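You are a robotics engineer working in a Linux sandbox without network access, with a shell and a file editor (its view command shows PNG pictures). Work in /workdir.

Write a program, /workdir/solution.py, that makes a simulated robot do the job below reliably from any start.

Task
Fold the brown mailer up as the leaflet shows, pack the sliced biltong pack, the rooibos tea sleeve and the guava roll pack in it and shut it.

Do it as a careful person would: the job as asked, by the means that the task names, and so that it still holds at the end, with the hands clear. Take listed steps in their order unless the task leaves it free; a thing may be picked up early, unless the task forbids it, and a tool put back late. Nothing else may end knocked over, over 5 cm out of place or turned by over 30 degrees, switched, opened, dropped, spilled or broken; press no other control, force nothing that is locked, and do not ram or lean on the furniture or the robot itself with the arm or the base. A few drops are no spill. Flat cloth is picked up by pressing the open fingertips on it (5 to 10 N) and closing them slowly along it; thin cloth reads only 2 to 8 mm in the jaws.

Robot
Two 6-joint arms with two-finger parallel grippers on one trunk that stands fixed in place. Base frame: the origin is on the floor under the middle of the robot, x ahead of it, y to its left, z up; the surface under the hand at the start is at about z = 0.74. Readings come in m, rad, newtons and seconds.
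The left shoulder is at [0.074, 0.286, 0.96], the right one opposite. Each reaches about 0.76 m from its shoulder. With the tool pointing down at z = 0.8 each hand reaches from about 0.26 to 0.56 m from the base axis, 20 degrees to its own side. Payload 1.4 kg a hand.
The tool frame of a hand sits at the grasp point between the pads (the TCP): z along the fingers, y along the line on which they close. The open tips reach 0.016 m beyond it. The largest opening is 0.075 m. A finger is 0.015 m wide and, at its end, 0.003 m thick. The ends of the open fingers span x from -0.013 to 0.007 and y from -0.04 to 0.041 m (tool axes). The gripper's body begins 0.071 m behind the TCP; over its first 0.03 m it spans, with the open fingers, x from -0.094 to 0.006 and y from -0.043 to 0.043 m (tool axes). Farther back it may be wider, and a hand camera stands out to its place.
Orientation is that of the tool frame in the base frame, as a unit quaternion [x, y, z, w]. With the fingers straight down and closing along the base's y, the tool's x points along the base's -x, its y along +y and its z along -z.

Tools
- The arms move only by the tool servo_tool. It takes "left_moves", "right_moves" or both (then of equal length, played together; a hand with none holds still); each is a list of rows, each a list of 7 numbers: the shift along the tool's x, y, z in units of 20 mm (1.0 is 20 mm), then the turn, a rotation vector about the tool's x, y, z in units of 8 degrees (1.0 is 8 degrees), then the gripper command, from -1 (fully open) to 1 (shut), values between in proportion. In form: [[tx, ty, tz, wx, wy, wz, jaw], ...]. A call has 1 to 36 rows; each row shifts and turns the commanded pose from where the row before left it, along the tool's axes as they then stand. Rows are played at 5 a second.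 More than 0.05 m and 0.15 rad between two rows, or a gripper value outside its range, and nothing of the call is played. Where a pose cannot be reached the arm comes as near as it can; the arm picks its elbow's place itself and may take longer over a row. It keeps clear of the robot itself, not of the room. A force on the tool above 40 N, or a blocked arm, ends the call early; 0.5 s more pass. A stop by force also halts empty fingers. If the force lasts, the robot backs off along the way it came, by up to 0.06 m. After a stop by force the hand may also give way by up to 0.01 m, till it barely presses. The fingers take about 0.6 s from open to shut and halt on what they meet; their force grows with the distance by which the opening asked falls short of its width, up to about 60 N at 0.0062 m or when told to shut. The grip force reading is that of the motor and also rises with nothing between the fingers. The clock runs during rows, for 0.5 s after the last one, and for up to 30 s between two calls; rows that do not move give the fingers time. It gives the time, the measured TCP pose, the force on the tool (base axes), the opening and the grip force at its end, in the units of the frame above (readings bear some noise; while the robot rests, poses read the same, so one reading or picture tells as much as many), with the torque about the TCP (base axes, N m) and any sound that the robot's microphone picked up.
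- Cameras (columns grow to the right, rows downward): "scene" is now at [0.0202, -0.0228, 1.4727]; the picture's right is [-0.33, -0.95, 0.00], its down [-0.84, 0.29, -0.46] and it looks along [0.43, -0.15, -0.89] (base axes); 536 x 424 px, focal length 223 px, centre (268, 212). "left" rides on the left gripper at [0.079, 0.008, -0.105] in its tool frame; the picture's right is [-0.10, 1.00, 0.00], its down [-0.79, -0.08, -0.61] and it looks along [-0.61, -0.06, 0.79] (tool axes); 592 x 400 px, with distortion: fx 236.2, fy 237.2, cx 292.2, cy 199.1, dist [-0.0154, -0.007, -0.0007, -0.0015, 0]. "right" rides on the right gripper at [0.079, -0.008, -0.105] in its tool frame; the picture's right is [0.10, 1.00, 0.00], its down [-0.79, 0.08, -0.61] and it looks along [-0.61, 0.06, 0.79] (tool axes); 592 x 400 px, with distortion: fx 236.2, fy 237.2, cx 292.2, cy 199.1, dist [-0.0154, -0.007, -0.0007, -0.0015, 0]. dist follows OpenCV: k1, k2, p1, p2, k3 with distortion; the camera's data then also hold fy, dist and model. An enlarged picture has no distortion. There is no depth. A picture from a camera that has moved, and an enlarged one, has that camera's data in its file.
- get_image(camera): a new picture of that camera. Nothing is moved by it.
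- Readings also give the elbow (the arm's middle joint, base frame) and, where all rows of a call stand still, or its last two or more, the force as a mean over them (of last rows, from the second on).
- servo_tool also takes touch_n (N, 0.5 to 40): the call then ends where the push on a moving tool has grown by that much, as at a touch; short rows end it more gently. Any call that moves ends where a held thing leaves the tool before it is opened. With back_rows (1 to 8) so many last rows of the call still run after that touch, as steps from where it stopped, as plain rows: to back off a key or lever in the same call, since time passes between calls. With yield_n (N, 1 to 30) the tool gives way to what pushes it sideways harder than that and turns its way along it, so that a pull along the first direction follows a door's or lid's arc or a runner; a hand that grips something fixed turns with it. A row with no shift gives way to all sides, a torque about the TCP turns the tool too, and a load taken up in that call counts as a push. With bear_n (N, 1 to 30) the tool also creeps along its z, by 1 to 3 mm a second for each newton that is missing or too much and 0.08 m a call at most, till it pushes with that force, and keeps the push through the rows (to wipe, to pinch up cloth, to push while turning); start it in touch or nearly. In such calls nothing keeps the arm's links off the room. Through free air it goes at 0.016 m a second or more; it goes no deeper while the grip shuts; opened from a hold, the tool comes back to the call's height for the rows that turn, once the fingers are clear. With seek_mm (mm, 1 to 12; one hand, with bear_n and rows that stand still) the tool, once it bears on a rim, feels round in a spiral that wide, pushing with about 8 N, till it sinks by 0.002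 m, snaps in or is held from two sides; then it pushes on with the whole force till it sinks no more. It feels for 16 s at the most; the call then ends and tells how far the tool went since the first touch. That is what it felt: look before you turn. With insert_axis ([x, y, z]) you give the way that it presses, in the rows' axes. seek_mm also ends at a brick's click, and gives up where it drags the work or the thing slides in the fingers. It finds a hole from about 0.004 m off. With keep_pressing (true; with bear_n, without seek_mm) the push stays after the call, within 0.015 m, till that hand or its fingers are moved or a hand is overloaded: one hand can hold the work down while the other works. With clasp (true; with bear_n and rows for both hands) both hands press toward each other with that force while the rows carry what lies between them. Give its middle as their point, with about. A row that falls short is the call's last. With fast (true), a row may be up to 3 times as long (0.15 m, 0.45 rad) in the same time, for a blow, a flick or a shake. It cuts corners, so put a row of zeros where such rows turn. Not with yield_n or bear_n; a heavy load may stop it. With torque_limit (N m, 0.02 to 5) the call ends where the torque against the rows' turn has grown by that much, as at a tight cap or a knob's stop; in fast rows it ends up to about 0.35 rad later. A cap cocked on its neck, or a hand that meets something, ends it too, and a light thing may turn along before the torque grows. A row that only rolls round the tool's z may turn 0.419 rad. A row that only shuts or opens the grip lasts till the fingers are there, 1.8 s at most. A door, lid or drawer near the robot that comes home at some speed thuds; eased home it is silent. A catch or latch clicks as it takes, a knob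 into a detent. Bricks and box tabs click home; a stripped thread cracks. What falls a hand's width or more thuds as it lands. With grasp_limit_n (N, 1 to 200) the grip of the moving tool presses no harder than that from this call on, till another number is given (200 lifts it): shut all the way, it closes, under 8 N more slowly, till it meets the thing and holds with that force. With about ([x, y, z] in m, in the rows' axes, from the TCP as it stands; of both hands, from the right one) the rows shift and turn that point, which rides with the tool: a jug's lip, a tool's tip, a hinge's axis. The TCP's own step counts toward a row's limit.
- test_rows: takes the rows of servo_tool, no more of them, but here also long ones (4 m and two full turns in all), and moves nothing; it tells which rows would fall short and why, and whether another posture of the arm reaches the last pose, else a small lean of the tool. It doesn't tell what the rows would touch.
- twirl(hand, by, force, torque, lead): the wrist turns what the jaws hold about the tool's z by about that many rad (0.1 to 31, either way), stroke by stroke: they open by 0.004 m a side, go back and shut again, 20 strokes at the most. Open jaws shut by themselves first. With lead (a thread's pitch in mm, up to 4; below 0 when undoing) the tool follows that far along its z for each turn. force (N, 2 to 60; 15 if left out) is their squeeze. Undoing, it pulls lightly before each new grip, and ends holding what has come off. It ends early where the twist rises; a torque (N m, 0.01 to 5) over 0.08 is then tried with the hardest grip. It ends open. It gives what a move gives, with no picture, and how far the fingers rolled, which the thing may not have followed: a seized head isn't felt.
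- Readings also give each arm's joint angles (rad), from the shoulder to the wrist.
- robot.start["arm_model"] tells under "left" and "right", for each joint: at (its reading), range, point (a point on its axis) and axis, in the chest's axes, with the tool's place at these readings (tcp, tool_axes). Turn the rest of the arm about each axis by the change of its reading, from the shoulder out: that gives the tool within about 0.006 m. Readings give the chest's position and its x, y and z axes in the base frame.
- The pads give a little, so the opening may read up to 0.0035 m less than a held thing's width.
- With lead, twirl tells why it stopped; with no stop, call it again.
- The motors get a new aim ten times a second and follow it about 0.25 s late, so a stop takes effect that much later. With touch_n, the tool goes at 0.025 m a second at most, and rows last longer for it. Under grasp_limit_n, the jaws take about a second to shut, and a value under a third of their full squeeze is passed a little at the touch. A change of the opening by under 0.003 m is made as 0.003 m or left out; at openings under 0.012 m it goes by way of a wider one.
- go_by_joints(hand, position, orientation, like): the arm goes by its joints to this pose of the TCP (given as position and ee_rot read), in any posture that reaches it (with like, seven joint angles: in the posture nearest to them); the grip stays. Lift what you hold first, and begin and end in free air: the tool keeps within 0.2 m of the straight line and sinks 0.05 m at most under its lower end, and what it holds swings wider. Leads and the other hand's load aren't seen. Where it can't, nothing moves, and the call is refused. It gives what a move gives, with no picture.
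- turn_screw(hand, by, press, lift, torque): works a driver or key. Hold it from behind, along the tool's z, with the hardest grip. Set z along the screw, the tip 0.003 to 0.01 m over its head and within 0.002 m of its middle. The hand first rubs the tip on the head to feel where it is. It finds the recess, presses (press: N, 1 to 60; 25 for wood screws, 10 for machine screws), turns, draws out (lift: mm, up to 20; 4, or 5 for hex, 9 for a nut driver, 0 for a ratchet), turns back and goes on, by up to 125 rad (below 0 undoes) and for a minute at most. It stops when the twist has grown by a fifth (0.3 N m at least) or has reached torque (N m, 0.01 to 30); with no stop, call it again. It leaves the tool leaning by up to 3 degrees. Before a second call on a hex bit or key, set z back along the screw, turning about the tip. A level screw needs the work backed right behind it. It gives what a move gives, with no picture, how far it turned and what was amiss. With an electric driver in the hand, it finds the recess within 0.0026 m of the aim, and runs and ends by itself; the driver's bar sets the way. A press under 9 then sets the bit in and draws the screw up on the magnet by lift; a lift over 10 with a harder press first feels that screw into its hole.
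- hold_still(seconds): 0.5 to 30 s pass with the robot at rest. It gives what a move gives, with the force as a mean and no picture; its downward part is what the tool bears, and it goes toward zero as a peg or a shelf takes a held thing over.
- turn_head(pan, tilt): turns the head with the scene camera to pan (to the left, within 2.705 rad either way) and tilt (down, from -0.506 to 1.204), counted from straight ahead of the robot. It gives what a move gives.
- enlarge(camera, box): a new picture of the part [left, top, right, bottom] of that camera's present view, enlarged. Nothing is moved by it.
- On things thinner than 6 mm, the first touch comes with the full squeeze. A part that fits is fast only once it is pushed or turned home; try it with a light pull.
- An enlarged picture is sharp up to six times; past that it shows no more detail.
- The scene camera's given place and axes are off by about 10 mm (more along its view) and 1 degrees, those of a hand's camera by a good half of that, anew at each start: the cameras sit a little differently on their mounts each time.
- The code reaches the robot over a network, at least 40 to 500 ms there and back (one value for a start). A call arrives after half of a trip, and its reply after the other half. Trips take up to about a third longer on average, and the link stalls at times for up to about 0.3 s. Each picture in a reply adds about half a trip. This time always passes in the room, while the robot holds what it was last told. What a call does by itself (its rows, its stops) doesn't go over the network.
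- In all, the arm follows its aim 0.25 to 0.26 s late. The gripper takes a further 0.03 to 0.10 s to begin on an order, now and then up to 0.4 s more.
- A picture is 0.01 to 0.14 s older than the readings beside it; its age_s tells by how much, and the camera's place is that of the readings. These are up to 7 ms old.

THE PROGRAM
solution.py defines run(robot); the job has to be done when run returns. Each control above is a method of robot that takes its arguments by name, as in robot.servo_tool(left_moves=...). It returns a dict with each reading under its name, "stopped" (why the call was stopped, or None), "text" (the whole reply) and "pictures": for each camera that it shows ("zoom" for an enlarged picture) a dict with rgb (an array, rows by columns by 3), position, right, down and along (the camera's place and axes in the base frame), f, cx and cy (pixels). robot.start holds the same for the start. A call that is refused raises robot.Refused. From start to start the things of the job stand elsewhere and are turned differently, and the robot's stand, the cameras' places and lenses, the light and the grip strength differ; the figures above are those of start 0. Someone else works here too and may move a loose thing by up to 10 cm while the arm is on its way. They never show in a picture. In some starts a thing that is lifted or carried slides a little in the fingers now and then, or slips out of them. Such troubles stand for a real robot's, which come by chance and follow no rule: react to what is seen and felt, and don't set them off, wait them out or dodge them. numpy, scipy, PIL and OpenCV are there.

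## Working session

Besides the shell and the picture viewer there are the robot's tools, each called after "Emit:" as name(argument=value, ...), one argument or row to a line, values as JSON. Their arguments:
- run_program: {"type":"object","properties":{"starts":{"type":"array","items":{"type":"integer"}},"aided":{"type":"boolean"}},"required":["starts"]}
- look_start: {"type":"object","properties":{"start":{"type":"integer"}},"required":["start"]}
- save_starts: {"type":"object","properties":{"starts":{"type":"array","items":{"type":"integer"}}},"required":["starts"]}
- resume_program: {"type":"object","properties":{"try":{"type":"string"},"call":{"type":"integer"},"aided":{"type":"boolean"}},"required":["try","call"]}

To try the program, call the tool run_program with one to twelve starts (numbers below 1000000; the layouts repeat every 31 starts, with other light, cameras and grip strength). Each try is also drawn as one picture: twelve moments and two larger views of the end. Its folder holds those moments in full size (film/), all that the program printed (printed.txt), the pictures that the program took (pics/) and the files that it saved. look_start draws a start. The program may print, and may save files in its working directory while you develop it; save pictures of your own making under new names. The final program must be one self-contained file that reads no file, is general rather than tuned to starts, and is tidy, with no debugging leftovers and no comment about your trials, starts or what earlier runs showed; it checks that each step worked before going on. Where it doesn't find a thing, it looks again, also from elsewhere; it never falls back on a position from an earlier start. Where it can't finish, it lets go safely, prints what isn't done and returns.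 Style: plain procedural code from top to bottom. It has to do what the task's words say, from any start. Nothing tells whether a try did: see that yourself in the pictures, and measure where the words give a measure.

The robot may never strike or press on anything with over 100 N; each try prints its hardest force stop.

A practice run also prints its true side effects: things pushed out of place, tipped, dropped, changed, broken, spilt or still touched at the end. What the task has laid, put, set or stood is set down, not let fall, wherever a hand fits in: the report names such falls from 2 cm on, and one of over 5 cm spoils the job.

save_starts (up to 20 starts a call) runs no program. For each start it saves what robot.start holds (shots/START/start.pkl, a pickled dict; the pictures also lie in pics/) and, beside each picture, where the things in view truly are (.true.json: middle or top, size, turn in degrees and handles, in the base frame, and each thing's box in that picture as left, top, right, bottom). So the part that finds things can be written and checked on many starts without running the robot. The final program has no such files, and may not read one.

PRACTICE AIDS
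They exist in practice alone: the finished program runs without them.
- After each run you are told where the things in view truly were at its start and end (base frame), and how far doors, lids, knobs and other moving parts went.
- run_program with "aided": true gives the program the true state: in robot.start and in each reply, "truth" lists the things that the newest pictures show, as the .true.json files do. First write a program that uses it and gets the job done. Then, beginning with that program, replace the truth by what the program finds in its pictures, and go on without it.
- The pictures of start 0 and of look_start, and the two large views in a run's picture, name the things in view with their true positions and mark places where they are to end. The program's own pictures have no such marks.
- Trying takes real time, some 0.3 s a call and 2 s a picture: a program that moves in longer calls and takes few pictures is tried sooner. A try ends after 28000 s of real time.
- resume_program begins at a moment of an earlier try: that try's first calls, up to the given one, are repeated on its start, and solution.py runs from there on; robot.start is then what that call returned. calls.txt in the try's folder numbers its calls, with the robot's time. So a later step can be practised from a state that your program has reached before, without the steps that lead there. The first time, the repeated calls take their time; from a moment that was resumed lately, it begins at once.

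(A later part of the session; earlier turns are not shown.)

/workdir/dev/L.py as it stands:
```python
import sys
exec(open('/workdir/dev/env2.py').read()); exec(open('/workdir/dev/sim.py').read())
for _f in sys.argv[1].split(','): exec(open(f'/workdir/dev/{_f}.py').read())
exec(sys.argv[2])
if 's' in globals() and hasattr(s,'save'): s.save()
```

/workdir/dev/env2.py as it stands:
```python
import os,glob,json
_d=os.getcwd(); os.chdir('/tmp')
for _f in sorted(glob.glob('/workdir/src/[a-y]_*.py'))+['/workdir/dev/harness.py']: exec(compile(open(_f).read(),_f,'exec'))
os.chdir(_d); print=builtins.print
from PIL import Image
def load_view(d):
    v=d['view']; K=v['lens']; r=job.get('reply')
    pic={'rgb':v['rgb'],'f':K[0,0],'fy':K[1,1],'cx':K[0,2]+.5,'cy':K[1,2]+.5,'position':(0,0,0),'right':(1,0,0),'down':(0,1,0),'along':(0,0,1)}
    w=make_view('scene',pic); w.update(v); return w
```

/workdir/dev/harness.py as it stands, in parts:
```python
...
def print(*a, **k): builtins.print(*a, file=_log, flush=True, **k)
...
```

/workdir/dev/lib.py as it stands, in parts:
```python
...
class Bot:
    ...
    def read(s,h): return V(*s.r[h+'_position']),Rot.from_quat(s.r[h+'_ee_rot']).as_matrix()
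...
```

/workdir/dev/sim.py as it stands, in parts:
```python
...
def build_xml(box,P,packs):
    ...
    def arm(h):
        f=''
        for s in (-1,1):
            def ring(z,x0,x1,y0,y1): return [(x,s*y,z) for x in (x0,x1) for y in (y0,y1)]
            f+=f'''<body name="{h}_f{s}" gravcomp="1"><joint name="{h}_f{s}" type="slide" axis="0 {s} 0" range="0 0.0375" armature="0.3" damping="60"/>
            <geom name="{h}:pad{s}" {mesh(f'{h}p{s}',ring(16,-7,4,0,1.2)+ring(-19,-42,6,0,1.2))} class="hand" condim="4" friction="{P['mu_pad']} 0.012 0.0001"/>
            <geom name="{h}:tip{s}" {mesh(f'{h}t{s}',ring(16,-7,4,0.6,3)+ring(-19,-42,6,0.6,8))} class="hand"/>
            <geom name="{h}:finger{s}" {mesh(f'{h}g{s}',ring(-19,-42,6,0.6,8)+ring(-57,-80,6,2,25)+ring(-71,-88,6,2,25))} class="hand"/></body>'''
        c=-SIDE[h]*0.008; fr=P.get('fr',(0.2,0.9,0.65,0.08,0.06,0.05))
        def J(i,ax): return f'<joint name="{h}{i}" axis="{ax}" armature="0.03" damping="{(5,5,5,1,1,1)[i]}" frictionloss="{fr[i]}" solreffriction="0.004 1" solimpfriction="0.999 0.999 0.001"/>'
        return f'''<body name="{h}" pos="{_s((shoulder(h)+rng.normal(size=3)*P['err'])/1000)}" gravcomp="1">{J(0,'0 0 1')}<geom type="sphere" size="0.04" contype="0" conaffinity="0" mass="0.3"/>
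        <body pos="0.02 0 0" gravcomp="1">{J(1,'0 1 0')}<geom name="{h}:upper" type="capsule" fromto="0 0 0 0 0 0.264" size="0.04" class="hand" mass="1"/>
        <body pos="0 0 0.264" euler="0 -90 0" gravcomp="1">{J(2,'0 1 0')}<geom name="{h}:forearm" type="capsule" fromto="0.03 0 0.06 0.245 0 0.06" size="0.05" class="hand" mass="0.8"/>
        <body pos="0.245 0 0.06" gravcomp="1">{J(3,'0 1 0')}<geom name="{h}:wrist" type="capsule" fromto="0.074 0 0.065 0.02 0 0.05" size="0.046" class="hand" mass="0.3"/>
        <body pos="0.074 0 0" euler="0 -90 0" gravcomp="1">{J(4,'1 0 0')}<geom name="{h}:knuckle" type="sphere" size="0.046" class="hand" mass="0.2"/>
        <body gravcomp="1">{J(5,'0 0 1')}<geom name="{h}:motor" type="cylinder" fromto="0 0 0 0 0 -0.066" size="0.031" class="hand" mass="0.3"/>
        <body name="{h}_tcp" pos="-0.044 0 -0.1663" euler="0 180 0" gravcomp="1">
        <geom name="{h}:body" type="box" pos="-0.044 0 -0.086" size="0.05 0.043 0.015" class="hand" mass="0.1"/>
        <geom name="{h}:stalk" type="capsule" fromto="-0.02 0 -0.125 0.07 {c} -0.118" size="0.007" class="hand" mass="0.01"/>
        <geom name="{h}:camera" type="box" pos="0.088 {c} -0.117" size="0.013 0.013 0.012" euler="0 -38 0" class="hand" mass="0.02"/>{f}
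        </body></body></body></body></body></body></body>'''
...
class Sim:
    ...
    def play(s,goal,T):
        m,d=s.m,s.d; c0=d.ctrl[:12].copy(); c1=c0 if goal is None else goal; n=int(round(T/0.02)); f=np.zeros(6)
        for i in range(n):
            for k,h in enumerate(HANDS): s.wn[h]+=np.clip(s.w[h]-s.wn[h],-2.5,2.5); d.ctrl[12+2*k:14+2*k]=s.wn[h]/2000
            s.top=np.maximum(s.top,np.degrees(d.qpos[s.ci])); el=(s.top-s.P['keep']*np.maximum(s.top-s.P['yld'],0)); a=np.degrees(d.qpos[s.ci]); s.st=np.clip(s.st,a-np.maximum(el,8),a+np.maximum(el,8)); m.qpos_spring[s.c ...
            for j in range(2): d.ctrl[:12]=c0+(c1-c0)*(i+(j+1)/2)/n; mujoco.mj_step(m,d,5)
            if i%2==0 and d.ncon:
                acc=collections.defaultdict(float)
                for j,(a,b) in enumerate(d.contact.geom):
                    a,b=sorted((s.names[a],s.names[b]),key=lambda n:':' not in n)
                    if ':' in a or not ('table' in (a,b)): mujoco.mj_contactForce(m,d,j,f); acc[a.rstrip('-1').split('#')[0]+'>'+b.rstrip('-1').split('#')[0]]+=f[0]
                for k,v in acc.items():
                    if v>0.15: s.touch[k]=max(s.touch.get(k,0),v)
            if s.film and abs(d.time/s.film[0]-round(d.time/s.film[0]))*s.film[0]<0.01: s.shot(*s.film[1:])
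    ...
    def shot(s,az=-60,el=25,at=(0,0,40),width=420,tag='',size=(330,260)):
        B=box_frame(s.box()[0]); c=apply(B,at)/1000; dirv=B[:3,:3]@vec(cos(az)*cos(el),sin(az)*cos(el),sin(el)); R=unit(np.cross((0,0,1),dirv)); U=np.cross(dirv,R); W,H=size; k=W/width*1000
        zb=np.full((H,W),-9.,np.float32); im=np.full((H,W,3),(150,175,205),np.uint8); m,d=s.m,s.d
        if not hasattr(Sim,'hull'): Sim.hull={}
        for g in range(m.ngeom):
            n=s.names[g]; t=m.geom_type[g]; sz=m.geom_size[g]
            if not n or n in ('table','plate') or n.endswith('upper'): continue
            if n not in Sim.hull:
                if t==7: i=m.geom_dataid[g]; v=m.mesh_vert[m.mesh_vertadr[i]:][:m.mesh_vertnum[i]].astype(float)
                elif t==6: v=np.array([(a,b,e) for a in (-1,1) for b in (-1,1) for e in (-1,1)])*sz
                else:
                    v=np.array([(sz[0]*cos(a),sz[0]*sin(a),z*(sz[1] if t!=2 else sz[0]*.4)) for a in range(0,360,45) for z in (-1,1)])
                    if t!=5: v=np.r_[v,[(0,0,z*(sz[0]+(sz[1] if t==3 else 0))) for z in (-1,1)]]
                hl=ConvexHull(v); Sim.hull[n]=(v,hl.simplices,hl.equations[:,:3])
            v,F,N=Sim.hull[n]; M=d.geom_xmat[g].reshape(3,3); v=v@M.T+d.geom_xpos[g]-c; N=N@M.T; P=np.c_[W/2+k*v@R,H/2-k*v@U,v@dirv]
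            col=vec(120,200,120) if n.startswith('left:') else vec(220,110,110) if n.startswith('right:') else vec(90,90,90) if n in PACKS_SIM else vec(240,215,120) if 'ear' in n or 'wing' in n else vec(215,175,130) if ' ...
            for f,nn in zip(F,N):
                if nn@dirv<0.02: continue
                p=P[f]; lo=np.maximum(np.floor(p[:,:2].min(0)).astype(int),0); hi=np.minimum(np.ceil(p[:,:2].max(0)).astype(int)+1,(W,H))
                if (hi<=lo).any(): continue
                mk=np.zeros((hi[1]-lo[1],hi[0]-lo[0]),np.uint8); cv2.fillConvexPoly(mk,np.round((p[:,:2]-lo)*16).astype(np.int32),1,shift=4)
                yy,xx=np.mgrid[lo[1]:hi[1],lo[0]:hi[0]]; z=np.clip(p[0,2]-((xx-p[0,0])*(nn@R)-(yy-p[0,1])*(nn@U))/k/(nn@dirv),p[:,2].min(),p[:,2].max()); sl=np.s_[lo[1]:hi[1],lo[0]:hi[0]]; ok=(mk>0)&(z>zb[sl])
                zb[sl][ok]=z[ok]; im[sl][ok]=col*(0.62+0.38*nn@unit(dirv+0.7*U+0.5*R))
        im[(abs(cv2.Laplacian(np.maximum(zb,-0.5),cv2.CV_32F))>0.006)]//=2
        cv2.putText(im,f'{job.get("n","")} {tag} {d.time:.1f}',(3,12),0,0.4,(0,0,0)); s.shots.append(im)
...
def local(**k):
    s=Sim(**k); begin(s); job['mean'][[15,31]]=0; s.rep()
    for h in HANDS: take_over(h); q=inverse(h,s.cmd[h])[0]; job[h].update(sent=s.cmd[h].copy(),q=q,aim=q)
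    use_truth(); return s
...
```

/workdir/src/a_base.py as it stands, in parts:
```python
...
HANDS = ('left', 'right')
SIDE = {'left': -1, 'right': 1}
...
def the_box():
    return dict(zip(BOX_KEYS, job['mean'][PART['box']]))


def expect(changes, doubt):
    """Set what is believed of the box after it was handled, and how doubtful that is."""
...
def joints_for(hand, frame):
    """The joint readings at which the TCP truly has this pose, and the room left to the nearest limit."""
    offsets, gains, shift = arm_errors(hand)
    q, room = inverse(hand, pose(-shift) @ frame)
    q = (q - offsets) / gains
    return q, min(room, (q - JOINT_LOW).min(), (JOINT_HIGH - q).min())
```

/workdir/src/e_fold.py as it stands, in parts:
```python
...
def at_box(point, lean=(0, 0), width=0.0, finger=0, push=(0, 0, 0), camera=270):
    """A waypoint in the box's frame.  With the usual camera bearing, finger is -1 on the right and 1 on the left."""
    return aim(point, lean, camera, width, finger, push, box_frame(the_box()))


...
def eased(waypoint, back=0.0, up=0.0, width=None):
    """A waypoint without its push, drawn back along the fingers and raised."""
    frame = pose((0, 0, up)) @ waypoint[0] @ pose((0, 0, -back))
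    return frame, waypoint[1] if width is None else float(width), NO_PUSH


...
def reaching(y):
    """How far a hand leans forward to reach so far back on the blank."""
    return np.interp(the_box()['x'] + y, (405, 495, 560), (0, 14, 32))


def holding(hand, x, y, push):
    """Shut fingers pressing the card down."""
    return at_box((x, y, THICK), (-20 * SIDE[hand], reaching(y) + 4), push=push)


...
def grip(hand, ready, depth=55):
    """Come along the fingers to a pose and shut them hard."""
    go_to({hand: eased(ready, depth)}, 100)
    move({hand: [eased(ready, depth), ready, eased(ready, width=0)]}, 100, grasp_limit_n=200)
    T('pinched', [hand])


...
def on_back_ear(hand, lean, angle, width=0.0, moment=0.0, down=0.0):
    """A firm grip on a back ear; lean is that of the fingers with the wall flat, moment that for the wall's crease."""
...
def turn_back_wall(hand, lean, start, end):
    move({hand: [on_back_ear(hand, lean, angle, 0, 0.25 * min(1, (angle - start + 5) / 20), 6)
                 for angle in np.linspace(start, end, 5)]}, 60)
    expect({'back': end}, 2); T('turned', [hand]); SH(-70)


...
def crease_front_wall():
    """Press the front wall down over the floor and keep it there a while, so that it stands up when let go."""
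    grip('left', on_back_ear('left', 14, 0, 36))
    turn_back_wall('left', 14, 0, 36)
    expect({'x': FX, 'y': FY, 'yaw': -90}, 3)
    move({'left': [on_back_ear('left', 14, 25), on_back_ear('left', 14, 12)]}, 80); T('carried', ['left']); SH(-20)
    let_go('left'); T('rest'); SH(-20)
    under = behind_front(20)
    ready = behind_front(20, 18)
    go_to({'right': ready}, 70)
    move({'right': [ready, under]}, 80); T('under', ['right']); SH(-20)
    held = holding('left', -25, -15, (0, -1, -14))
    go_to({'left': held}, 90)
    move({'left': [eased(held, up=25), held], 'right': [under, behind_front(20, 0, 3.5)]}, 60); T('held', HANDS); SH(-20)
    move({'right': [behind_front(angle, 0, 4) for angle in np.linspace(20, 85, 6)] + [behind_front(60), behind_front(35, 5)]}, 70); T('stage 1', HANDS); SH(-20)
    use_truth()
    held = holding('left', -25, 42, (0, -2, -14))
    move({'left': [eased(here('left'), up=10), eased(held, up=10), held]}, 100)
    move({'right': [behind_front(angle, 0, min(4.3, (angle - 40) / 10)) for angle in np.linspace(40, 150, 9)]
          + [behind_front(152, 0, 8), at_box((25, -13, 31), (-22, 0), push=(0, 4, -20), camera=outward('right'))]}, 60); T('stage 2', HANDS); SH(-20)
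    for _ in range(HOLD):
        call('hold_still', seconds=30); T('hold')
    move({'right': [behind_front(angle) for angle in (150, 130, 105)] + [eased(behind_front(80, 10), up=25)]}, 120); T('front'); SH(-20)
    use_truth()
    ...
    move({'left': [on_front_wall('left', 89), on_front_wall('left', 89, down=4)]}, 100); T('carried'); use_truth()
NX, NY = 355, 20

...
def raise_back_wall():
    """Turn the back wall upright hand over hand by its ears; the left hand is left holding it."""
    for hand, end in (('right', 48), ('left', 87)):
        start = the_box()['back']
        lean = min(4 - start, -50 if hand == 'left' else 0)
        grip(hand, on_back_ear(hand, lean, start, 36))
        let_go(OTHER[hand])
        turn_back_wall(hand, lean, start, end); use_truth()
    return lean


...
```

```bash
cd /workdir; python - <<'EOF'
s=open('dev/sim.py').read()
s=s.replace("""            <geom name="{h}:tip{s}\"""","""            {''.join(f'<geom name="{h}:pad{s}#{i}" type="sphere" size="0.001" pos="{x/1000} {s*0.0008} {z/1000}" class="hand" mass="0.0001" friction="0.7 0.005 0.0001"/>' for i,(x,z) in enumerate(((-2,13),(2,0),(-17,1),(3,-12),(-14,-12),(-30,-12))))}
            <geom name="{h}:tip{s}\"""")
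s=s.replace("acc[a.rstrip('-1').split('#')[0]+'>'+b.rstrip('-1').split('#')[0]]","acc[a.split('#')[0].rstrip('-1')+'>'+b.split('#')[0].rstrip('-1')]")
s=s.replace("if not n or n in ('table','plate') or n.endswith('upper'): continue","if not n or n in ('table','plate') or n.endswith('upper') or ('pad' in n and '#' in n): continue")
open('dev/sim.py','w').write(s)
EOF
cat > /tmp/q.py <<'EOF'
s=local(x=400,y=30,yaw=-90)
def least(f,hand,up=25,back=0):
    for l in range(-30,45):
        q,r=joints_for(hand,eased(f(l),back,up)[0])
        if r>=4: return l
for x in (340,355,370,400,455):
  for y in (0,30):
    expect({'x':x,'y':y},1)
    print(x,y,'ear grips',[(h[0],a,least(lambda l:on_back_ear(h,l-a,a),h,0,55)) for h in HANDS for a in (0,16,46)],'holder',[least(lambda l:at_box((SIDE[h]*25,Y,3),(-20*SIDE[h],l)),h) for h in HANDS for Y in (0,42,90)])
EOF
python dev/L.py g2 "exec(open('/tmp/q.py').read())"
```

```text
340 0 ear grips [('l', 0, -9), ('l', 16, -9), ('l', 46, -11), ('r', 0, -9), ('r', 16, -9), ('r', 46, -11)] holder [-30, -29, -17, -30, -29, -17]
340 30 ear grips [('l', 0, -10), ('l', 16, -11), ('l', 46, -13), ('r', 0, -6), ('r', 16, -7), ('r', 46, -9)] holder [-30, -30, -20, -30, -26, -14]
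355 0 ear grips [('l', 0, -6), ('l', 16, -7), ('l', 46, -9), ('r', 0, -6), ('r', 16, -7), ('r', 46, -9)] holder [-30, -25, -13, -30, -25, -13]
355 30 ear grips [('l', 0, -8), ('l', 16, -8), ('l', 46, -11), ('r', 0, -3), ('r', 16, -4), ('r', 46, -7)] holder [-30, -28, -16, -30, -22, -10]
370 0 ear grips [('l', 0, -3), ('l', 16, -4), ('l', 46, -7), ('r', 0, -3), ('r', 16, -4), ('r', 46, -7)] holder [-30, -21, -10, -30, -21, -10]
370 30 ear grips [('l', 0, -5), ('l', 16, -6), ('l', 46, -8), ('r', 0, 0), ('r', 16, -1), ('r', 46, -4)] holder [-30, -24, -12, -29, -18, -7]
400 0 ear grips [('l', 0, 3), ('l', 16, 2), ('l', 46, -1), ('r', 0, 3), ('r', 16, 2), ('r', 46, -1)] holder [-24, -14, -3, -24, -14, -3]
400 30 ear grips [('l', 0, 1), ('l', 16, 0), ('l', 46, -4), ('r', 0, 6), ('r', 16, 5), ('r', 46, 1)] holder [-27, -17, -5, -21, -11, 0]
455 0 ear grips [('l', 0, 13), ('l', 16, 12), ('l', 46, 9), ('r', 0, 13), ('r', 16, 12), ('r', 46, 9)] holder [-11, -1, 10, -11, -1, 10]
455 30 ear grips [('l', 0, 11), ('l', 16, 10), ('l', 46, 7), ('r', 0, 16), ('r', 16, 15), ('r', 46, 12)] holder [-13, -3, 7, -8, 2, 13]
```

```bash
cd /workdir; python - <<'EOF'
s=open('src/e_fold.py').read()
s=s.replace("(-20 * SIDE[hand], reaching(y) + 4), push=push)","(-22 * SIDE[hand], np.interp(the_box()['x'] + y, (440, 500, 560), (2, 8, 22))), push=push)")
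s=s.replace("lean = min(4 - start, -50 if hand == 'left' else 0)","lean = min(-1 - start, -51 if hand == 'left' else 0)")
s=s.replace("NX, NY = 355, 20","NX, NY = 355, 10")
s=s.replace("grip('left', on_back_ear('left', 14, 0, 36))\n    turn_back_wall('left', 14, 0, 36)","grip('left', on_back_ear('left', 10, 0, 36))\n    turn_back_wall('left', 10, 0, 38)").replace("on_back_ear('left', 14, 25), on_back_ear('left', 14, 12)","on_back_ear('left', 10, 25), on_back_ear('left', 10, 14)")
open('src/e_fold.py','w').write(s)
EOF
python dev/L.py g2 "s=local(x=400,y=30,yaw=-90,sets={'left back ear':90,'right back ear':90,'right top':7,'right inner':5,'left top':7,'left inner':5}); HOLD=0; crease_front_wall(); fold_front_ears(); raise_back_wall()" | cut -c1-330 | sed 's/Lt=7 Li=5 //; s/Rt=7 Ri=5 //; s/Lbe=90 //; s/Rbe=90 //'
echo ======;  python dev/L.py g2 "s=local(x=355,y=10,yaw=-90,sets={'left back ear':90,'right back ear':90,'left front ear':90,'right front ear':90,'front':87,'right top':7,'right inner':5,'left top':7,'left inner':5}); job['quiet']=1; grip('right',on_back_ear('right',-2,0,36)); turn_back_wall('right',-2,0,28); grip('left',on_back_ear('left',-30,28,36)); let_go('right'); turn_back_wall('left',-30,28,50); use_truth();  grip('right',on_back_ear('right',-51,50,36)); let_go('left'); grip('left',on_back_ear('left',-51,50,36)); let_go('right'); turn_back_wall('left',-51,50,87); use_truth(); job['quiet']=0; s.shots=[]; hold_back(-51,87); roll('right')" | cut -c1-330 | sed 's/Lt=7 Li=5 //; s/Lbe=90 //; s/Rbe=90 //; s/Lfe=90 //'
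```

```text
[2] pinched (400,31,-90.0) | l tip[-100.    98.    22.6] e[-0.7 -1.3 -2.8] F[1.1 1.5 1.5] w3.1
         L:pad>Lbackear:58
[3] turned (398,31,-89.5) back=36 | l tip[-100.    79.3   40.2] e[-1.4 -0.6 -3.4] F[2.4 6.3 1.1] w3.1
         L:pad>Lbackear:58
[4] carried (448,31,-89.6) tilt(9, 14) back=13 Lbe=88 | l tip[-100.2   99.3   31.9] e[-1.5 -0.8 -2. ] F[-3.1 -7.8  0.1] w3.1
         L:pad>Lbackear:60
[5] rest (449,31,-89.5) tilt(12, 13) back=13 Lbe=89 Rbe=90
         L:pad>Lbackear:12
[7] under (450,31,-89.6) tilt(13, 14) back=14 | r tip[  25.1 -121.6   13.6] e[-0.2 -0.2  0.2] F[ 0.6 -1.2 -3.4] w-0.0
         R:tip>front:0
[9] held (459,32,-88.2) front=20 back=13 | l tip[-24.7 -18.7   3.9] e[-1.3 -0.9  1.2] F[ 0.   1.6 17.6] w-0.2 | r tip[  24.  -128.9   15.1] e[0.7 1.2 1.7] F[ 0.4 -5.3 -4.9] w-0.2
         L:tip>floor:15 R:tip>front:6
[10] stage 1 (459,32,-88.2) front=42 back=12 | l tip[-24.6 -18.9   3.9] e[-1.2 -1.   1.2] F[-0.1  1.7 17.5] w-0.2 | r tip[  23.5 -126.8   25.5] e[ 0.1 -1.2 -1.3] F[-0.6  0.6  2.9] w0.0
         L:tip>floor:21 R:tip>front:7
[12] stage 2 (458,32,-88.2) front=143 back=12 Lfe=-6 Rfe=-6 | l tip[-28.5  36.8   4.2] e[-3.3 -4.9  1.5] F[-0.7  2.5 17.7] w-0.2 | r tip[ 24.6 -20.3  37.6] e[-0.3 -7.   6.6] F[  4.7 -13.6  23.6] w-0.2
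         floor>Lfrontear:123 floor>Rfrontear:123 Louter>Lfrontear:10 L:tip>floor:22 Router>Rfrontear:10 R:tip>front:22
[13] front (461,33,-88.0) front=74 back=13 Rbe=90
         floor>Lfrontear:120 floor>Rfrontear:120 Louter>Lfrontear:8 L:tip>floor:54 Router>Rfrontear:8 R:tip>front:22
[15] pinched (460,33,-89.3) front=74 back=13 | r tip[ 45.1 -70.2  31.6] e[-1.7 -0.5 -1. ] F[ 2.7 -2.4  1.8] w3.1
         L:tip>floor:20 R:pad>front:69
[20] pinch (459,33,-88.2) front=90 back=13 Lfe=175 | l tip[-70.6 -60.4  22.5] e[-4.9 -2.2 -1.4] F[-2.5 -6.5  4.2] w6.4
         L:pad>front:5 L:pad>Lfrontear:4 L:tip>floor:17 L:tip>Lfrontear:3 R:pad>front:60
[21] left front ear (459,33,-88.1) front=90 back=13 Lfe=92 Rbe=90
         L:pad>front:13 L:pad>Lfrontear:3 R:pad>front:59
[23] pinched (458,33,-88.1) front=90 back=13 Lfe=91 | l tip[-44.8 -61.7  32.5] e[ 0.3 -0.  -1.5] F[-1.  -1.2  1.6] w3.1
         L:pad>front:59 R:pad>front:59
[28] pinch (459,33,-87.8) front=89 back=13 Lfe=90 Rfe=174 | r tip[ 71.6 -60.5  23.1] e[ 5.3  0.4 -0.8] F[ 3.  -6.2  3.8] w6.4
         L:pad>front:59 R:pad>front:59 R:pad>Rfrontear:4 R:tip>Rfrontear:3
[29] right front ear (459,33,-87.8) front=89 back=12 Lfe=90 Rfe=92 Rbe=90
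         L:pad>front:59 R:pad>front:2 R:pad>Rfrontear:3
[31] carried (356,13,-89.7) front=89 back=13 Lfe=90 Rfe=91 Rbe=90
         L:pad>front:60
[33] pinched (356,13,-89.6) front=89 back=12 Lfe=90 Rfe=90 | r tip[99.9 91.  30.6] e[-0.2 -2.1 -2.6] F[-1.   2.3  1.6] w3.1
         L:pad>front:59 R:pad>Rbackear:58
[35] turned (356,13,-90.1) front=73 back=46 Lfe=90 Rfe=90 | r tip[100.1  70.8  42.1] e[ 0.4  0.4 -3.5] F[-3.4  6.2  1.8] w3.1
         L:pad>front:13 R:pad>Rbackear:58
[37] pinched (353,13,-90.4) front=73 back=43 Lfe=90 Rfe=90 | l tip[-99.9  71.1  43. ] e[ 0.4 -1.6 -2.4] F[0.6 1.8 1.6] w3.1
         L:pad>Lbackear:58 R:pad>Rbackear:58
[39] turned (352,13,-90.2) front=73 back=81 Lfe=90 Rfe=90 | l tip[-99.9  45.   40.4] e[ 0.2  2.1 -0.3] F[3.1 6.1 2.5] w3.1
         L:pad>Lbackear:58 R:pad>Rbackear:12
======
[2] pinched (355,10,-90.0) front=87 Rt=7 Ri=5 Rfe=90 | r tip[100.   97.3  22.9] e[-0.3 -2.  -2.5] F[-0.9  2.6  1.5] w3.1
[3] turned (355,10,-90.1) front=87 back=26 Rt=7 Ri=5 Rfe=90 | r tip[100.   85.2  36.4] e[-0.   1.1 -4.1] F[-3.3  6.4  2. ] w3.1
[5] pinched (351,9,-90.5) front=87 back=22 Rt=7 Ri=5 Rfe=90 | l tip[-100.    84.1   38.1] e[ 1.3 -2.5 -2.3] F[0.7 1.8 1.6] w3.1
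[7] turned (351,9,-90.2) front=87 back=41 Rt=7 Ri=5 Rfe=90 | l tip[-100.    72.9   43.2] e[ 0.8  1.3 -2.8] F[3.  6.5 3. ] w3.1
[9] pinched (349,9,-89.9) front=87 back=39 Rt=7 Ri=5 Rfe=90 | r tip[100.1  67.2  43.8] e[-0.1 -1.2 -2.2] F[-0.8  1.4  1.6] w3.1
[12] pinched (346,10,-90.2) front=87 back=35 Rt=7 Ri=5 Rfe=90 | l tip[-100.1   70.9   43.8] e[-0.6 -0.8 -2.1] F[0.5 1.5 1.7] w3.1
[14] turned (345,10,-90.1) front=87 back=69 lid=-14 Rt=7 Ri=5 Rfe=90 | l tip[-100.    47.2   41.3] e[-0.3  2.1  0.6] F[2.8 5.8 3.7] w3.1
[15] hold (345,10,-90.1) front=87 back=70 lid=-14 Rt=7 Ri=5 Rfe=90 | l tip[-99.8  47.   41.1] e[0.3 7.2 0.3] F[ 3.3  6.4 11.4] w3.1
         L:pad>Lbackear:58 R:body>flap:1
[18] 60 (343,11,-91.1) front=87 back=71 lid=-7 Lbe=91 Ro=57 Rt=16 Ri=12 Rfe=90 | l tip[-99.6  44.8  39.5] e[ 0.1  4.8 -1.3] F[ 2.   4.1 10.7] w3.1 | r tip[154.5   3.8 126.2] e[-0.  -0.6 -0.1] F[ 2.8 -2.8 -1.8] w-0.0
         L:pad>Lbackear:58 R:body>flap:1 R:finger>Rwing:1 R:tip>Rinner:3
[19] 90 (342,12,-92.0) front=87 back=72 lid=-7 Lbe=92 Ro=88 Rt=16 Ri=13 Rfe=90 | l tip[-99.2  44.4  39.2] e[-0.   4.  -1.6] F[ 2.   3.9 10.8] w3.1 | r tip[ 82.7   4.2 133.3] e[-1.9  1.6  0.5] F[ 5.  -4.   0.6] w-0.0
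         L:pad>Lbackear:58 R:tip>Rinner:2
[20] bend (341,12,-92.1) front=87 back=72 lid=-7 Lbe=92 Ro=90 Rt=28 Ri=21 Rfe=92 Rbe=92 | l tip[-99.2  44.   38.9] e[-0.3  3.4 -1.8] F[ 2.   3.5 10.9] w3.1 | r tip[ 95.3   4.7 108.4] e[-3.9 -0.7  1.5] F[ 0.9 -0.9  5.7] w72.0
         L:pad>Lbackear:58 Router>Rfrontear:1 R:tip>Rinner:4
[21] bend (341,12,-91.8) front=87 back=72 lid=-7 Lbe=92 Ro=87 Rt=62 Ri=29 Rfe=91 Rbe=92 | l tip[-99.2  43.7  38.7] e[-0.5  2.9 -2.1] F[ 1.9  3.2 10.9] w3.1 | r tip[83.2  3.8 75.7] e[-3.1  0.2  0.7] F[ 3.9 -3.7  3.8] w68.0
         L:pad>Lbackear:58 Router>Rfrontear:2 Rtop>Rbackear:1 R:pad>Rinner:3 R:tip>Rinner:3
[22] bend (341,12,-91.7) front=87 back=73 lid=-7 Lbe=92 Ro=88 Rt=56 Ri=74 Rfe=91 Rbe=89 | l tip[-99.3  43.3  38.4] e[-0.5  2.6 -2.3] F[ 1.7  3.1 10.9] w3.1 | r tip[86.1  2.9 48.9] e[-1.7  0.3  2.6] F[ 3.4 -4.1  5.1] w52.1
         L:pad>Lbackear:58 Rbackear>Rinner:17 Router>Rbackear:1 Rtop>Rbackear:10 R:pad>Rinner:4
[23] bend (342,12,-91.6) front=87 back=73 lid=-7 Lbe=91 Ro=89 Rt=47 Ri=103 Rfe=91 Rbe=89 | l tip[-99.3  43.   38.2] e[-0.5  2.2 -2.5] F[ 1.7  2.9 10.9] w3.1 | r tip[90.7  4.4 42. ] e[-5.1  2.1 10.6] F[-2.3 -2.8 12.1] w30.5
         L:pad>Lbackear:58 Rbackear>Rinner:103 Router>Rbackear:4 Rtop>Rbackear:109 R:pad>Rinner:11 R:pad>Router:9
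[24] squeezed (342,12,-91.6) front=87 back=73 lid=-7 Lbe=91 Ro=89 Rt=44 Ri=116 Rfe=91 Rbe=89 | l tip[-99.4  42.6  37.9] e[-0.6  1.8 -2.8] F[ 1.6  2.8 10.8] w3.1 | r tip[94.2  4.8 41.1] e[-7.4  2.4 13. ] F[-3.5  0.   8.1] w22.1
         L:pad>Lbackear:58 Rbackear>Rinner:182 Router>Rbackear:6 Rtop>Rbackear:220 R:pad>Rinner:19 R:pad>Router:20
[25] pulled (342,12,-91.5) front=87 back=74 lid=-7 Lbe=91 Ro=90 Rt=52 Ri=125 Rfe=90 | l tip[-99.4  41.8  37.4] e[-0.6  0.9 -3.3] F[ 1.4  2.5 10.9] w3.1 | r tip[99.3  5.7 30.1] e[-2.6  3.4  8.1] F[ 0.5 -1.6 28.8] w10.8
         L:pad>Lbackear:58 Rbackear>Rinner:245 Rfrontear>Rinner:13 Router>Rbackear:6 Router>Rfrontear:2 Rtop>Rbackear:400 R:pad>Rinner:21 R:pad>Router:22
[26] free (340,13,-92.3) front=87 back=75 lid=-7 Lbe=92 Ro=76 Rt=38 Ri=72 Rfe=90 Rbe=85 | l tip[-99.1  41.2  36.9] e[-0.6  0.1 -3.7] F[ 1.5  2.5 10.9] w3.1 | r tip[102.1  -9.4  77.8] e[-1.5  5.7  4.7] F[ 1.1  1.  -1.4] w36.0
         L:pad>Lbackear:58 Rbackear>Rinner:242 Rfrontear>Rinner:13 Router>Rbackear:5 Router>Rfrontear:1 Rtop>Rbackear:401 R:pad>Rinner:20 R:pad>Router:21 R:pad>Rtop:3
```

View /workdir/pics/m.png

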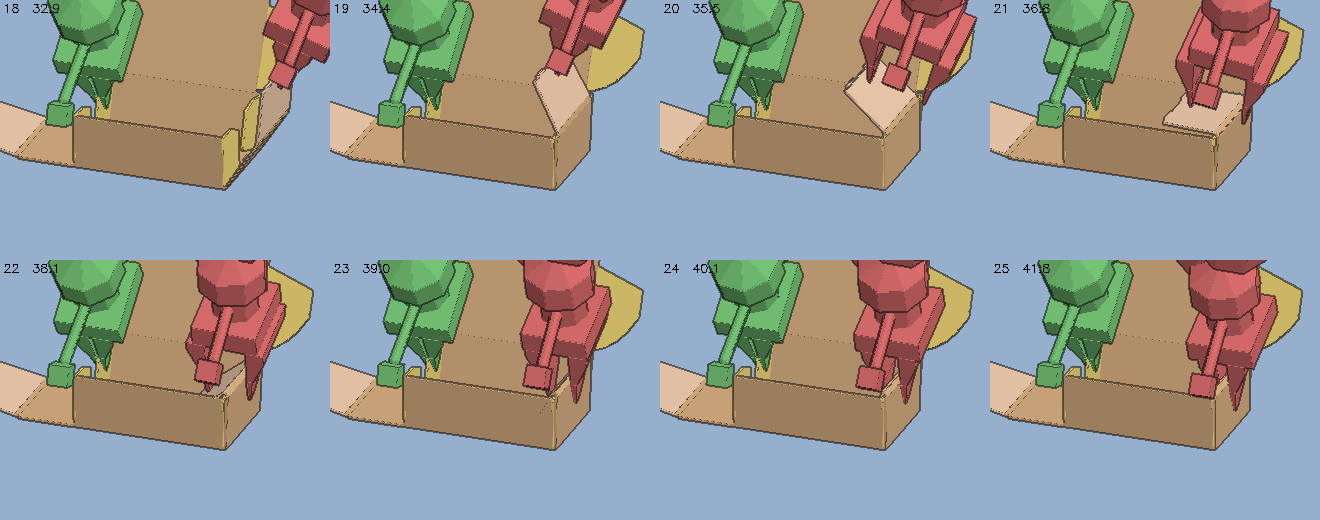

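```bash
cd /workdir && ls && ls src dev && wc -l src/*.py dev/*.py && cat src/a_base.py
```

```text
__pycache__
dev
pics
runs
shots
solution.py
src
start0
dev:
L.py
b.sh
build.sh
cal.pkl
cal1.py
cal2.py
cal3.py
col.py
coll.py
dry.py
e1.py
e10.py
e11.py
e12.py
e2.py
e3.py
e4.py
e5.py
e6.py
e7.py
e8.py
e9.py
e_fold_bars.py
env.py
env2.py
f1.py
f2.py
g1.py
g2.py
g3.py
g4.py
g5.py
h1.py
h2.py
h3.py
harness.py
kin0.py
lib.py
log.sh
mont.py
rect.py
sim.py
vis.py

src:
a_base.py
b_motion.py
c_vision.py
d_setup.py
e_fold.py
   235 src/a_base.py
   120 src/b_motion.py
   228 src/c_vision.py
    33 src/d_setup.py
   273 src/e_fold.py
     5 dev/L.py
    17 dev/cal1.py
    30 dev/cal2.py
    19 dev/cal3.py
    20 dev/col.py
    10 dev/coll.py
    52 dev/dry.py
    21 dev/e1.py
    20 dev/e10.py
    24 dev/e11.py
    18 dev/e12.py
    22 dev/e2.py
    19 dev/e3.py
    25 dev/e4.py
    37 dev/e5.py
    19 dev/e6.py
    31 dev/e7.py
    21 dev/e8.py
    19 dev/e9.py
   203 dev/e_fold_bars.py
    21 dev/env.py
     9 dev/env2.py
    45 dev/f1.py
    43 dev/f2.py
     6 dev/g1.py
     1 dev/g2.py
    27 dev/g3.py
    33 dev/g4.py
    31 dev/g5.py
    24 dev/h1.py
    14 dev/h2.py
     4 dev/h3.py
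    76 dev/harness.py
    16 dev/kin0.py
   105 dev/lib.py
    19 dev/mont.py
    20 dev/rect.py
   177 dev/sim.py
   144 dev/vis.py
  2336 total
"""Fold the brown mailer, pack three things into it and shut it.

Lengths are in mm and angles in degrees.  The room's frame is the robot's base
frame with z = 0 on the table.  The box's frame lies under the middle of its
floor: X to its right, Y toward its lid, Z up.
"""
import cv2
import numpy as np
from scipy.spatial import cKDTree
from scipy.spatial.transform import Rotation

HANDS = ('left', 'right')
SIDE = {'left': -1, 'right': 1}
OTHER = {'left': 'right', 'right': 'left'}
TABLE_HEIGHT = 740.0
job = {}


class GiveUp(Exception):
    """A step could not be done."""


# ---------------------------------------------------------------- geometry

def vec(*values):
    return np.array(values, float)


def unit(v):
    return np.asarray(v, float) / np.linalg.norm(v)


def sin(angle):
    return np.sin(np.radians(angle))


def cos(angle):
    return np.cos(np.radians(angle))


def wrap(angle, period=360.0):
    return (angle + period / 2) % period - period / 2


def turn(x, y, z):
    """Rotation matrix of a rotation vector."""
    return cv2.Rodrigues(np.radians(vec(x, y, z)))[0]


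def turn_of(matrix):
    """Rotation vector of a rotation matrix."""
    return Rotation.from_matrix(matrix).as_rotvec(degrees=True)


def pose(point=(0, 0, 0), axes=np.eye(3)):
    result = np.eye(4)
    result[:3, :3], result[:3, 3] = axes, point
    return result


def apply(frame, points):
    return np.asarray(points, float) @ frame[:3, :3].T + frame[:3, 3]


def nudged(frame, change):
    """A frame shifted and turned about its own origin, both in the room's axes."""
    return pose(frame[:3, 3] + change[:3], turn(*change[3:]) @ frame[:3, :3])


def change_of(old, new):
    return np.r_[new[:3, 3] - old[:3, 3], turn_of(new[:3, :3] @ old[:3, :3].T)]


def room_point(point):
    """A point of the base frame, in metres, as a point of the room's frame."""
    return vec(*point) * 1000 - vec(0, 0, TABLE_HEIGHT)


# ---------------------------------------------------------------- the arms

FLIP = np.diag([-1.0, 1.0, -1.0])
WRIST_TO_TCP = vec(44, 0, 166.3)
UPPER_ARM, FOREARM, FOREARM_BEND, WRIST = 264.0, 252.24, 13.761, 74.0
JOINT_LOW = vec(-147, -87, 2, -87.9, -87.9, -117.9)
JOINT_HIGH = vec(147, 117, 175, 87.9, 87.9, 117.9)


def shoulder(hand):
    return vec(60, -300 * SIDE[hand], 220)


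def forward(hand, q):
    """Pose of the TCP at these joint angles."""
    forearm = q[1] + q[2] - 90
    wrist = forearm + q[3]
    out = 20 + UPPER_ARM * sin(q[1]) + FOREARM * cos(forearm - FOREARM_BEND) + WRIST * cos(wrist)
    up = UPPER_ARM * cos(q[1]) - FOREARM * sin(forearm - FOREARM_BEND) - WRIST * sin(wrist)
    swing = turn(0, 0, q[0])
    axes = swing @ turn(0, wrist - 90, 0) @ turn(q[4], 0, 0) @ turn(0, 0, q[5]) @ FLIP
    return pose(shoulder(hand) + swing @ vec(out, 0, up) + axes @ WRIST_TO_TCP, axes)


def inverse(hand, frame):
    """Joint angles for a pose of the TCP, and the room left to the nearest limit."""
    centre = apply(frame, -WRIST_TO_TCP) - shoulder(hand)
    swing = np.degrees(np.arctan2(centre[1], centre[0]))
    m = turn(0, 0, -swing) @ frame[:3, :3] @ FLIP
    wrist = np.degrees(np.arctan2(m[0, 2], m[2, 2])) + 90
    out = np.hypot(*centre[:2]) - 20 - WRIST * cos(wrist)
    up = centre[2] + WRIST * sin(wrist)
    slack = UPPER_ARM + FOREARM - 4 - np.hypot(out, up)
    span = np.clip(np.hypot(out, up), 30, UPPER_ARM + FOREARM - 4)
    upper = np.degrees(np.arctan2(out, up) - np.arccos(
        (span ** 2 + UPPER_ARM ** 2 - FOREARM ** 2) / (2 * span * UPPER_ARM)))
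    bend = np.degrees(np.arccos((span ** 2 - UPPER_ARM ** 2 - FOREARM ** 2) / (2 * UPPER_ARM * FOREARM)))
    forearm = upper + bend - 90 + FOREARM_BEND
    q = vec(swing, upper, forearm - upper + 90, wrap(wrist - forearm),
            np.degrees(np.arcsin(np.clip(-m[1, 2], -1, 1))), np.degrees(np.arctan2(m[1, 0], m[1, 1])))
    return q, min((q - JOINT_LOW).min(), (JOINT_HIGH - q).min(), slack / 2)


def jacobian(hand, q):
    """Shift (mm) and turn (degrees) of the TCP for one degree of each joint."""
    here = forward(hand, q)
    return np.array([change_of(here, forward(hand, q + 0.01 * e)) * 100 for e in np.eye(6)]).T


# ---------------------------------------------------------------- the blank

THICK = 2.8


def mirrored(half):
    return half + [(-x, y) for x, y in half[::-1]]


def blank_panels():
    """Each panel's parent, a point of its crease, the crease's axis and its outline on the flat blank."""
    panels = {
        'floor': (None, None, None, mirrored([(103.2, -61.5), (103.2, 61.5)])),
        'front': ('floor', (0, -61.5), (-1, 0), mirrored(
            [(0, -122.5), (5, -123.5), (9.5, -128), (11, -133), (100.4, -133), (100.4, -61.5)])),
        'back': ('floor', (0, 61.5), (1, 0), mirrored([(100.4, 61.5), (100.4, 134.4)])),
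        'lid': ('back', (0, 134.4), (1, 0), mirrored([(92, 134.4), (92, 253.7)])),
        'flap': ('lid', (0, 253.7), (1, 0), mirrored(
            [(87, 253.7), (87, 300), (85.5, 308), (81, 314.5), (74.5, 319), (67, 320.4)]))}
    ear = [(100, 65), (154, 65), (157, 68), (157, 116.5), (132.5, 129.5), (100, 132)]
    for hand, s in SIDE.items():
        for name, parent, crease, outline in (
                ('outer', 'floor', 103.2, [(103.2, -62.7), (176.3, -62.7), (176.3, 62.7), (103.2, 62.7)]),
                ('top', hand + ' outer', 176.3, [(176.3, -58.5), (183.2, -58.5), (183.2, 58.5), (176.3, 58.5)]),
                ('inner', hand + ' top', 183.2, [(183.2, -58.5), (253.6, -55.5), (253.6, 55.5), (183.2, 58.5)]),
                ('front ear', 'front', 100, [(x, -y) for x, y in ear]),
                ('back ear', 'back', 100, ear),
                ('wing', 'lid', 92, [(92, 137.5), (103, 139.5), (117, 145.5), (131, 155.5), (144, 169.5),
                                     (155.6, 187.5), (155.6, 224), (92, 246)])):
            panels[f'{hand} {name}'] = (parent, (s * crease, 0), (0, -s), [(s * x, y) for x, y in outline])
    return panels


PANELS = blank_panels()
CREASES = list(PANELS)[1:]
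BOX_KEYS = ['x', 'y', 'yaw'] + CREASES
SLOTS = [[(s * 94.3, t * 19.5), (s * 99, t * 19.5), (s * 99, t * 45), (s * 94.3, t * 45)]
         for s in (-1, 1) for t in (-1, 1)]


def box_frame(box):
    return pose((box['x'], box['y'], 0), turn(0, 0, box['yaw']))


def panel_frames(box):
    """For each panel, the frame that carries points of the flat blank's middle plane into the room."""
    frames = {'floor': box_frame(box) @ pose((0, 0, THICK / 2))}
    for name in CREASES:
        parent, point, axis, _ = PANELS[name]
        point, axes = vec(*point, 0), turn(*vec(*axis, 0) * box[name])
        frames[name] = frames[parent] @ pose(point - axes @ point, axes)
    return frames


# ---------------------------------------------------------------- what is believed
# One Kalman filter holds the arms' and cameras' errors, the box's place and its creases' angles.
# An arm has six joint offsets, a shift, its camera's shift and turn, and a gain for sag.

PART = {'left': slice(0, 16), 'right': slice(16, 32), 'scene': slice(32, 38), 'box': slice(38, 57)}
MIDDLE_POSTURE = vec(0, 35, 105, 30, 0, 0)


def first_belief():
    arm = [2.5] * 6 + [12] * 3 + [5] * 3 + [0.6] * 3 + [0.4]
    job['mean'] = np.zeros(57)
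    job['mean'][[15, 31]] = -0.6
    job['spread'] = np.diag(vec(*arm, *arm, 8, 8, 12, 1, 1, 1, 300, 300, 180, *[0.05] * 16) ** 2)


def the_box():
    return dict(zip(BOX_KEYS, job['mean'][PART['box']]))


def expect(changes, doubt):
    """Set what is believed of the box after it was handled, and how doubtful that is."""
    for key, value in changes.items():
        i = PART['box'].start + BOX_KEYS.index(key)
        job['mean'][i] = value
        job['spread'][i, :] = job['spread'][:, i] = 0
        job['spread'][i, i] = doubt ** 2


def may_have_slid(shift, angle):
    i = PART['box'].start
    job['spread'][i:i + 3, i:i + 3] += np.diag(vec(shift, shift, angle) ** 2)


def arm_errors(hand, mean=None):
    """An arm's joint offsets, joint gains and shift."""
    errors = (job['mean'] if mean is None else mean)[PART[hand]]
    middle = MIDDLE_POSTURE + vec(40 * SIDE[hand], 0, 0, 0, 0, 0)
    gains = vec(1, 1, 1, 1, 1, 0) * np.radians(errors[15])
    shift = errors[6:9] + (forward(hand, middle) - forward(hand, middle + errors[:6]))[:3, 3]
    return errors[:6] - gains * middle, 1 + gains, shift


def true_pose(hand, q, mean=None):
    """Where the TCP truly is when the joints read q."""
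    offsets, gains, shift = arm_errors(hand, mean)
    return pose(shift) @ forward(hand, q * gains + offsets)


def joints_for(hand, frame):
    """The joint readings at which the TCP truly has this pose, and the room left to the nearest limit."""
    offsets, gains, shift = arm_errors(hand)
    q, room = inverse(hand, pose(-shift) @ frame)
    q = (q - offsets) / gains
    return q, min(room, (q - JOINT_LOW).min(), (JOINT_HIGH - q).min())
```

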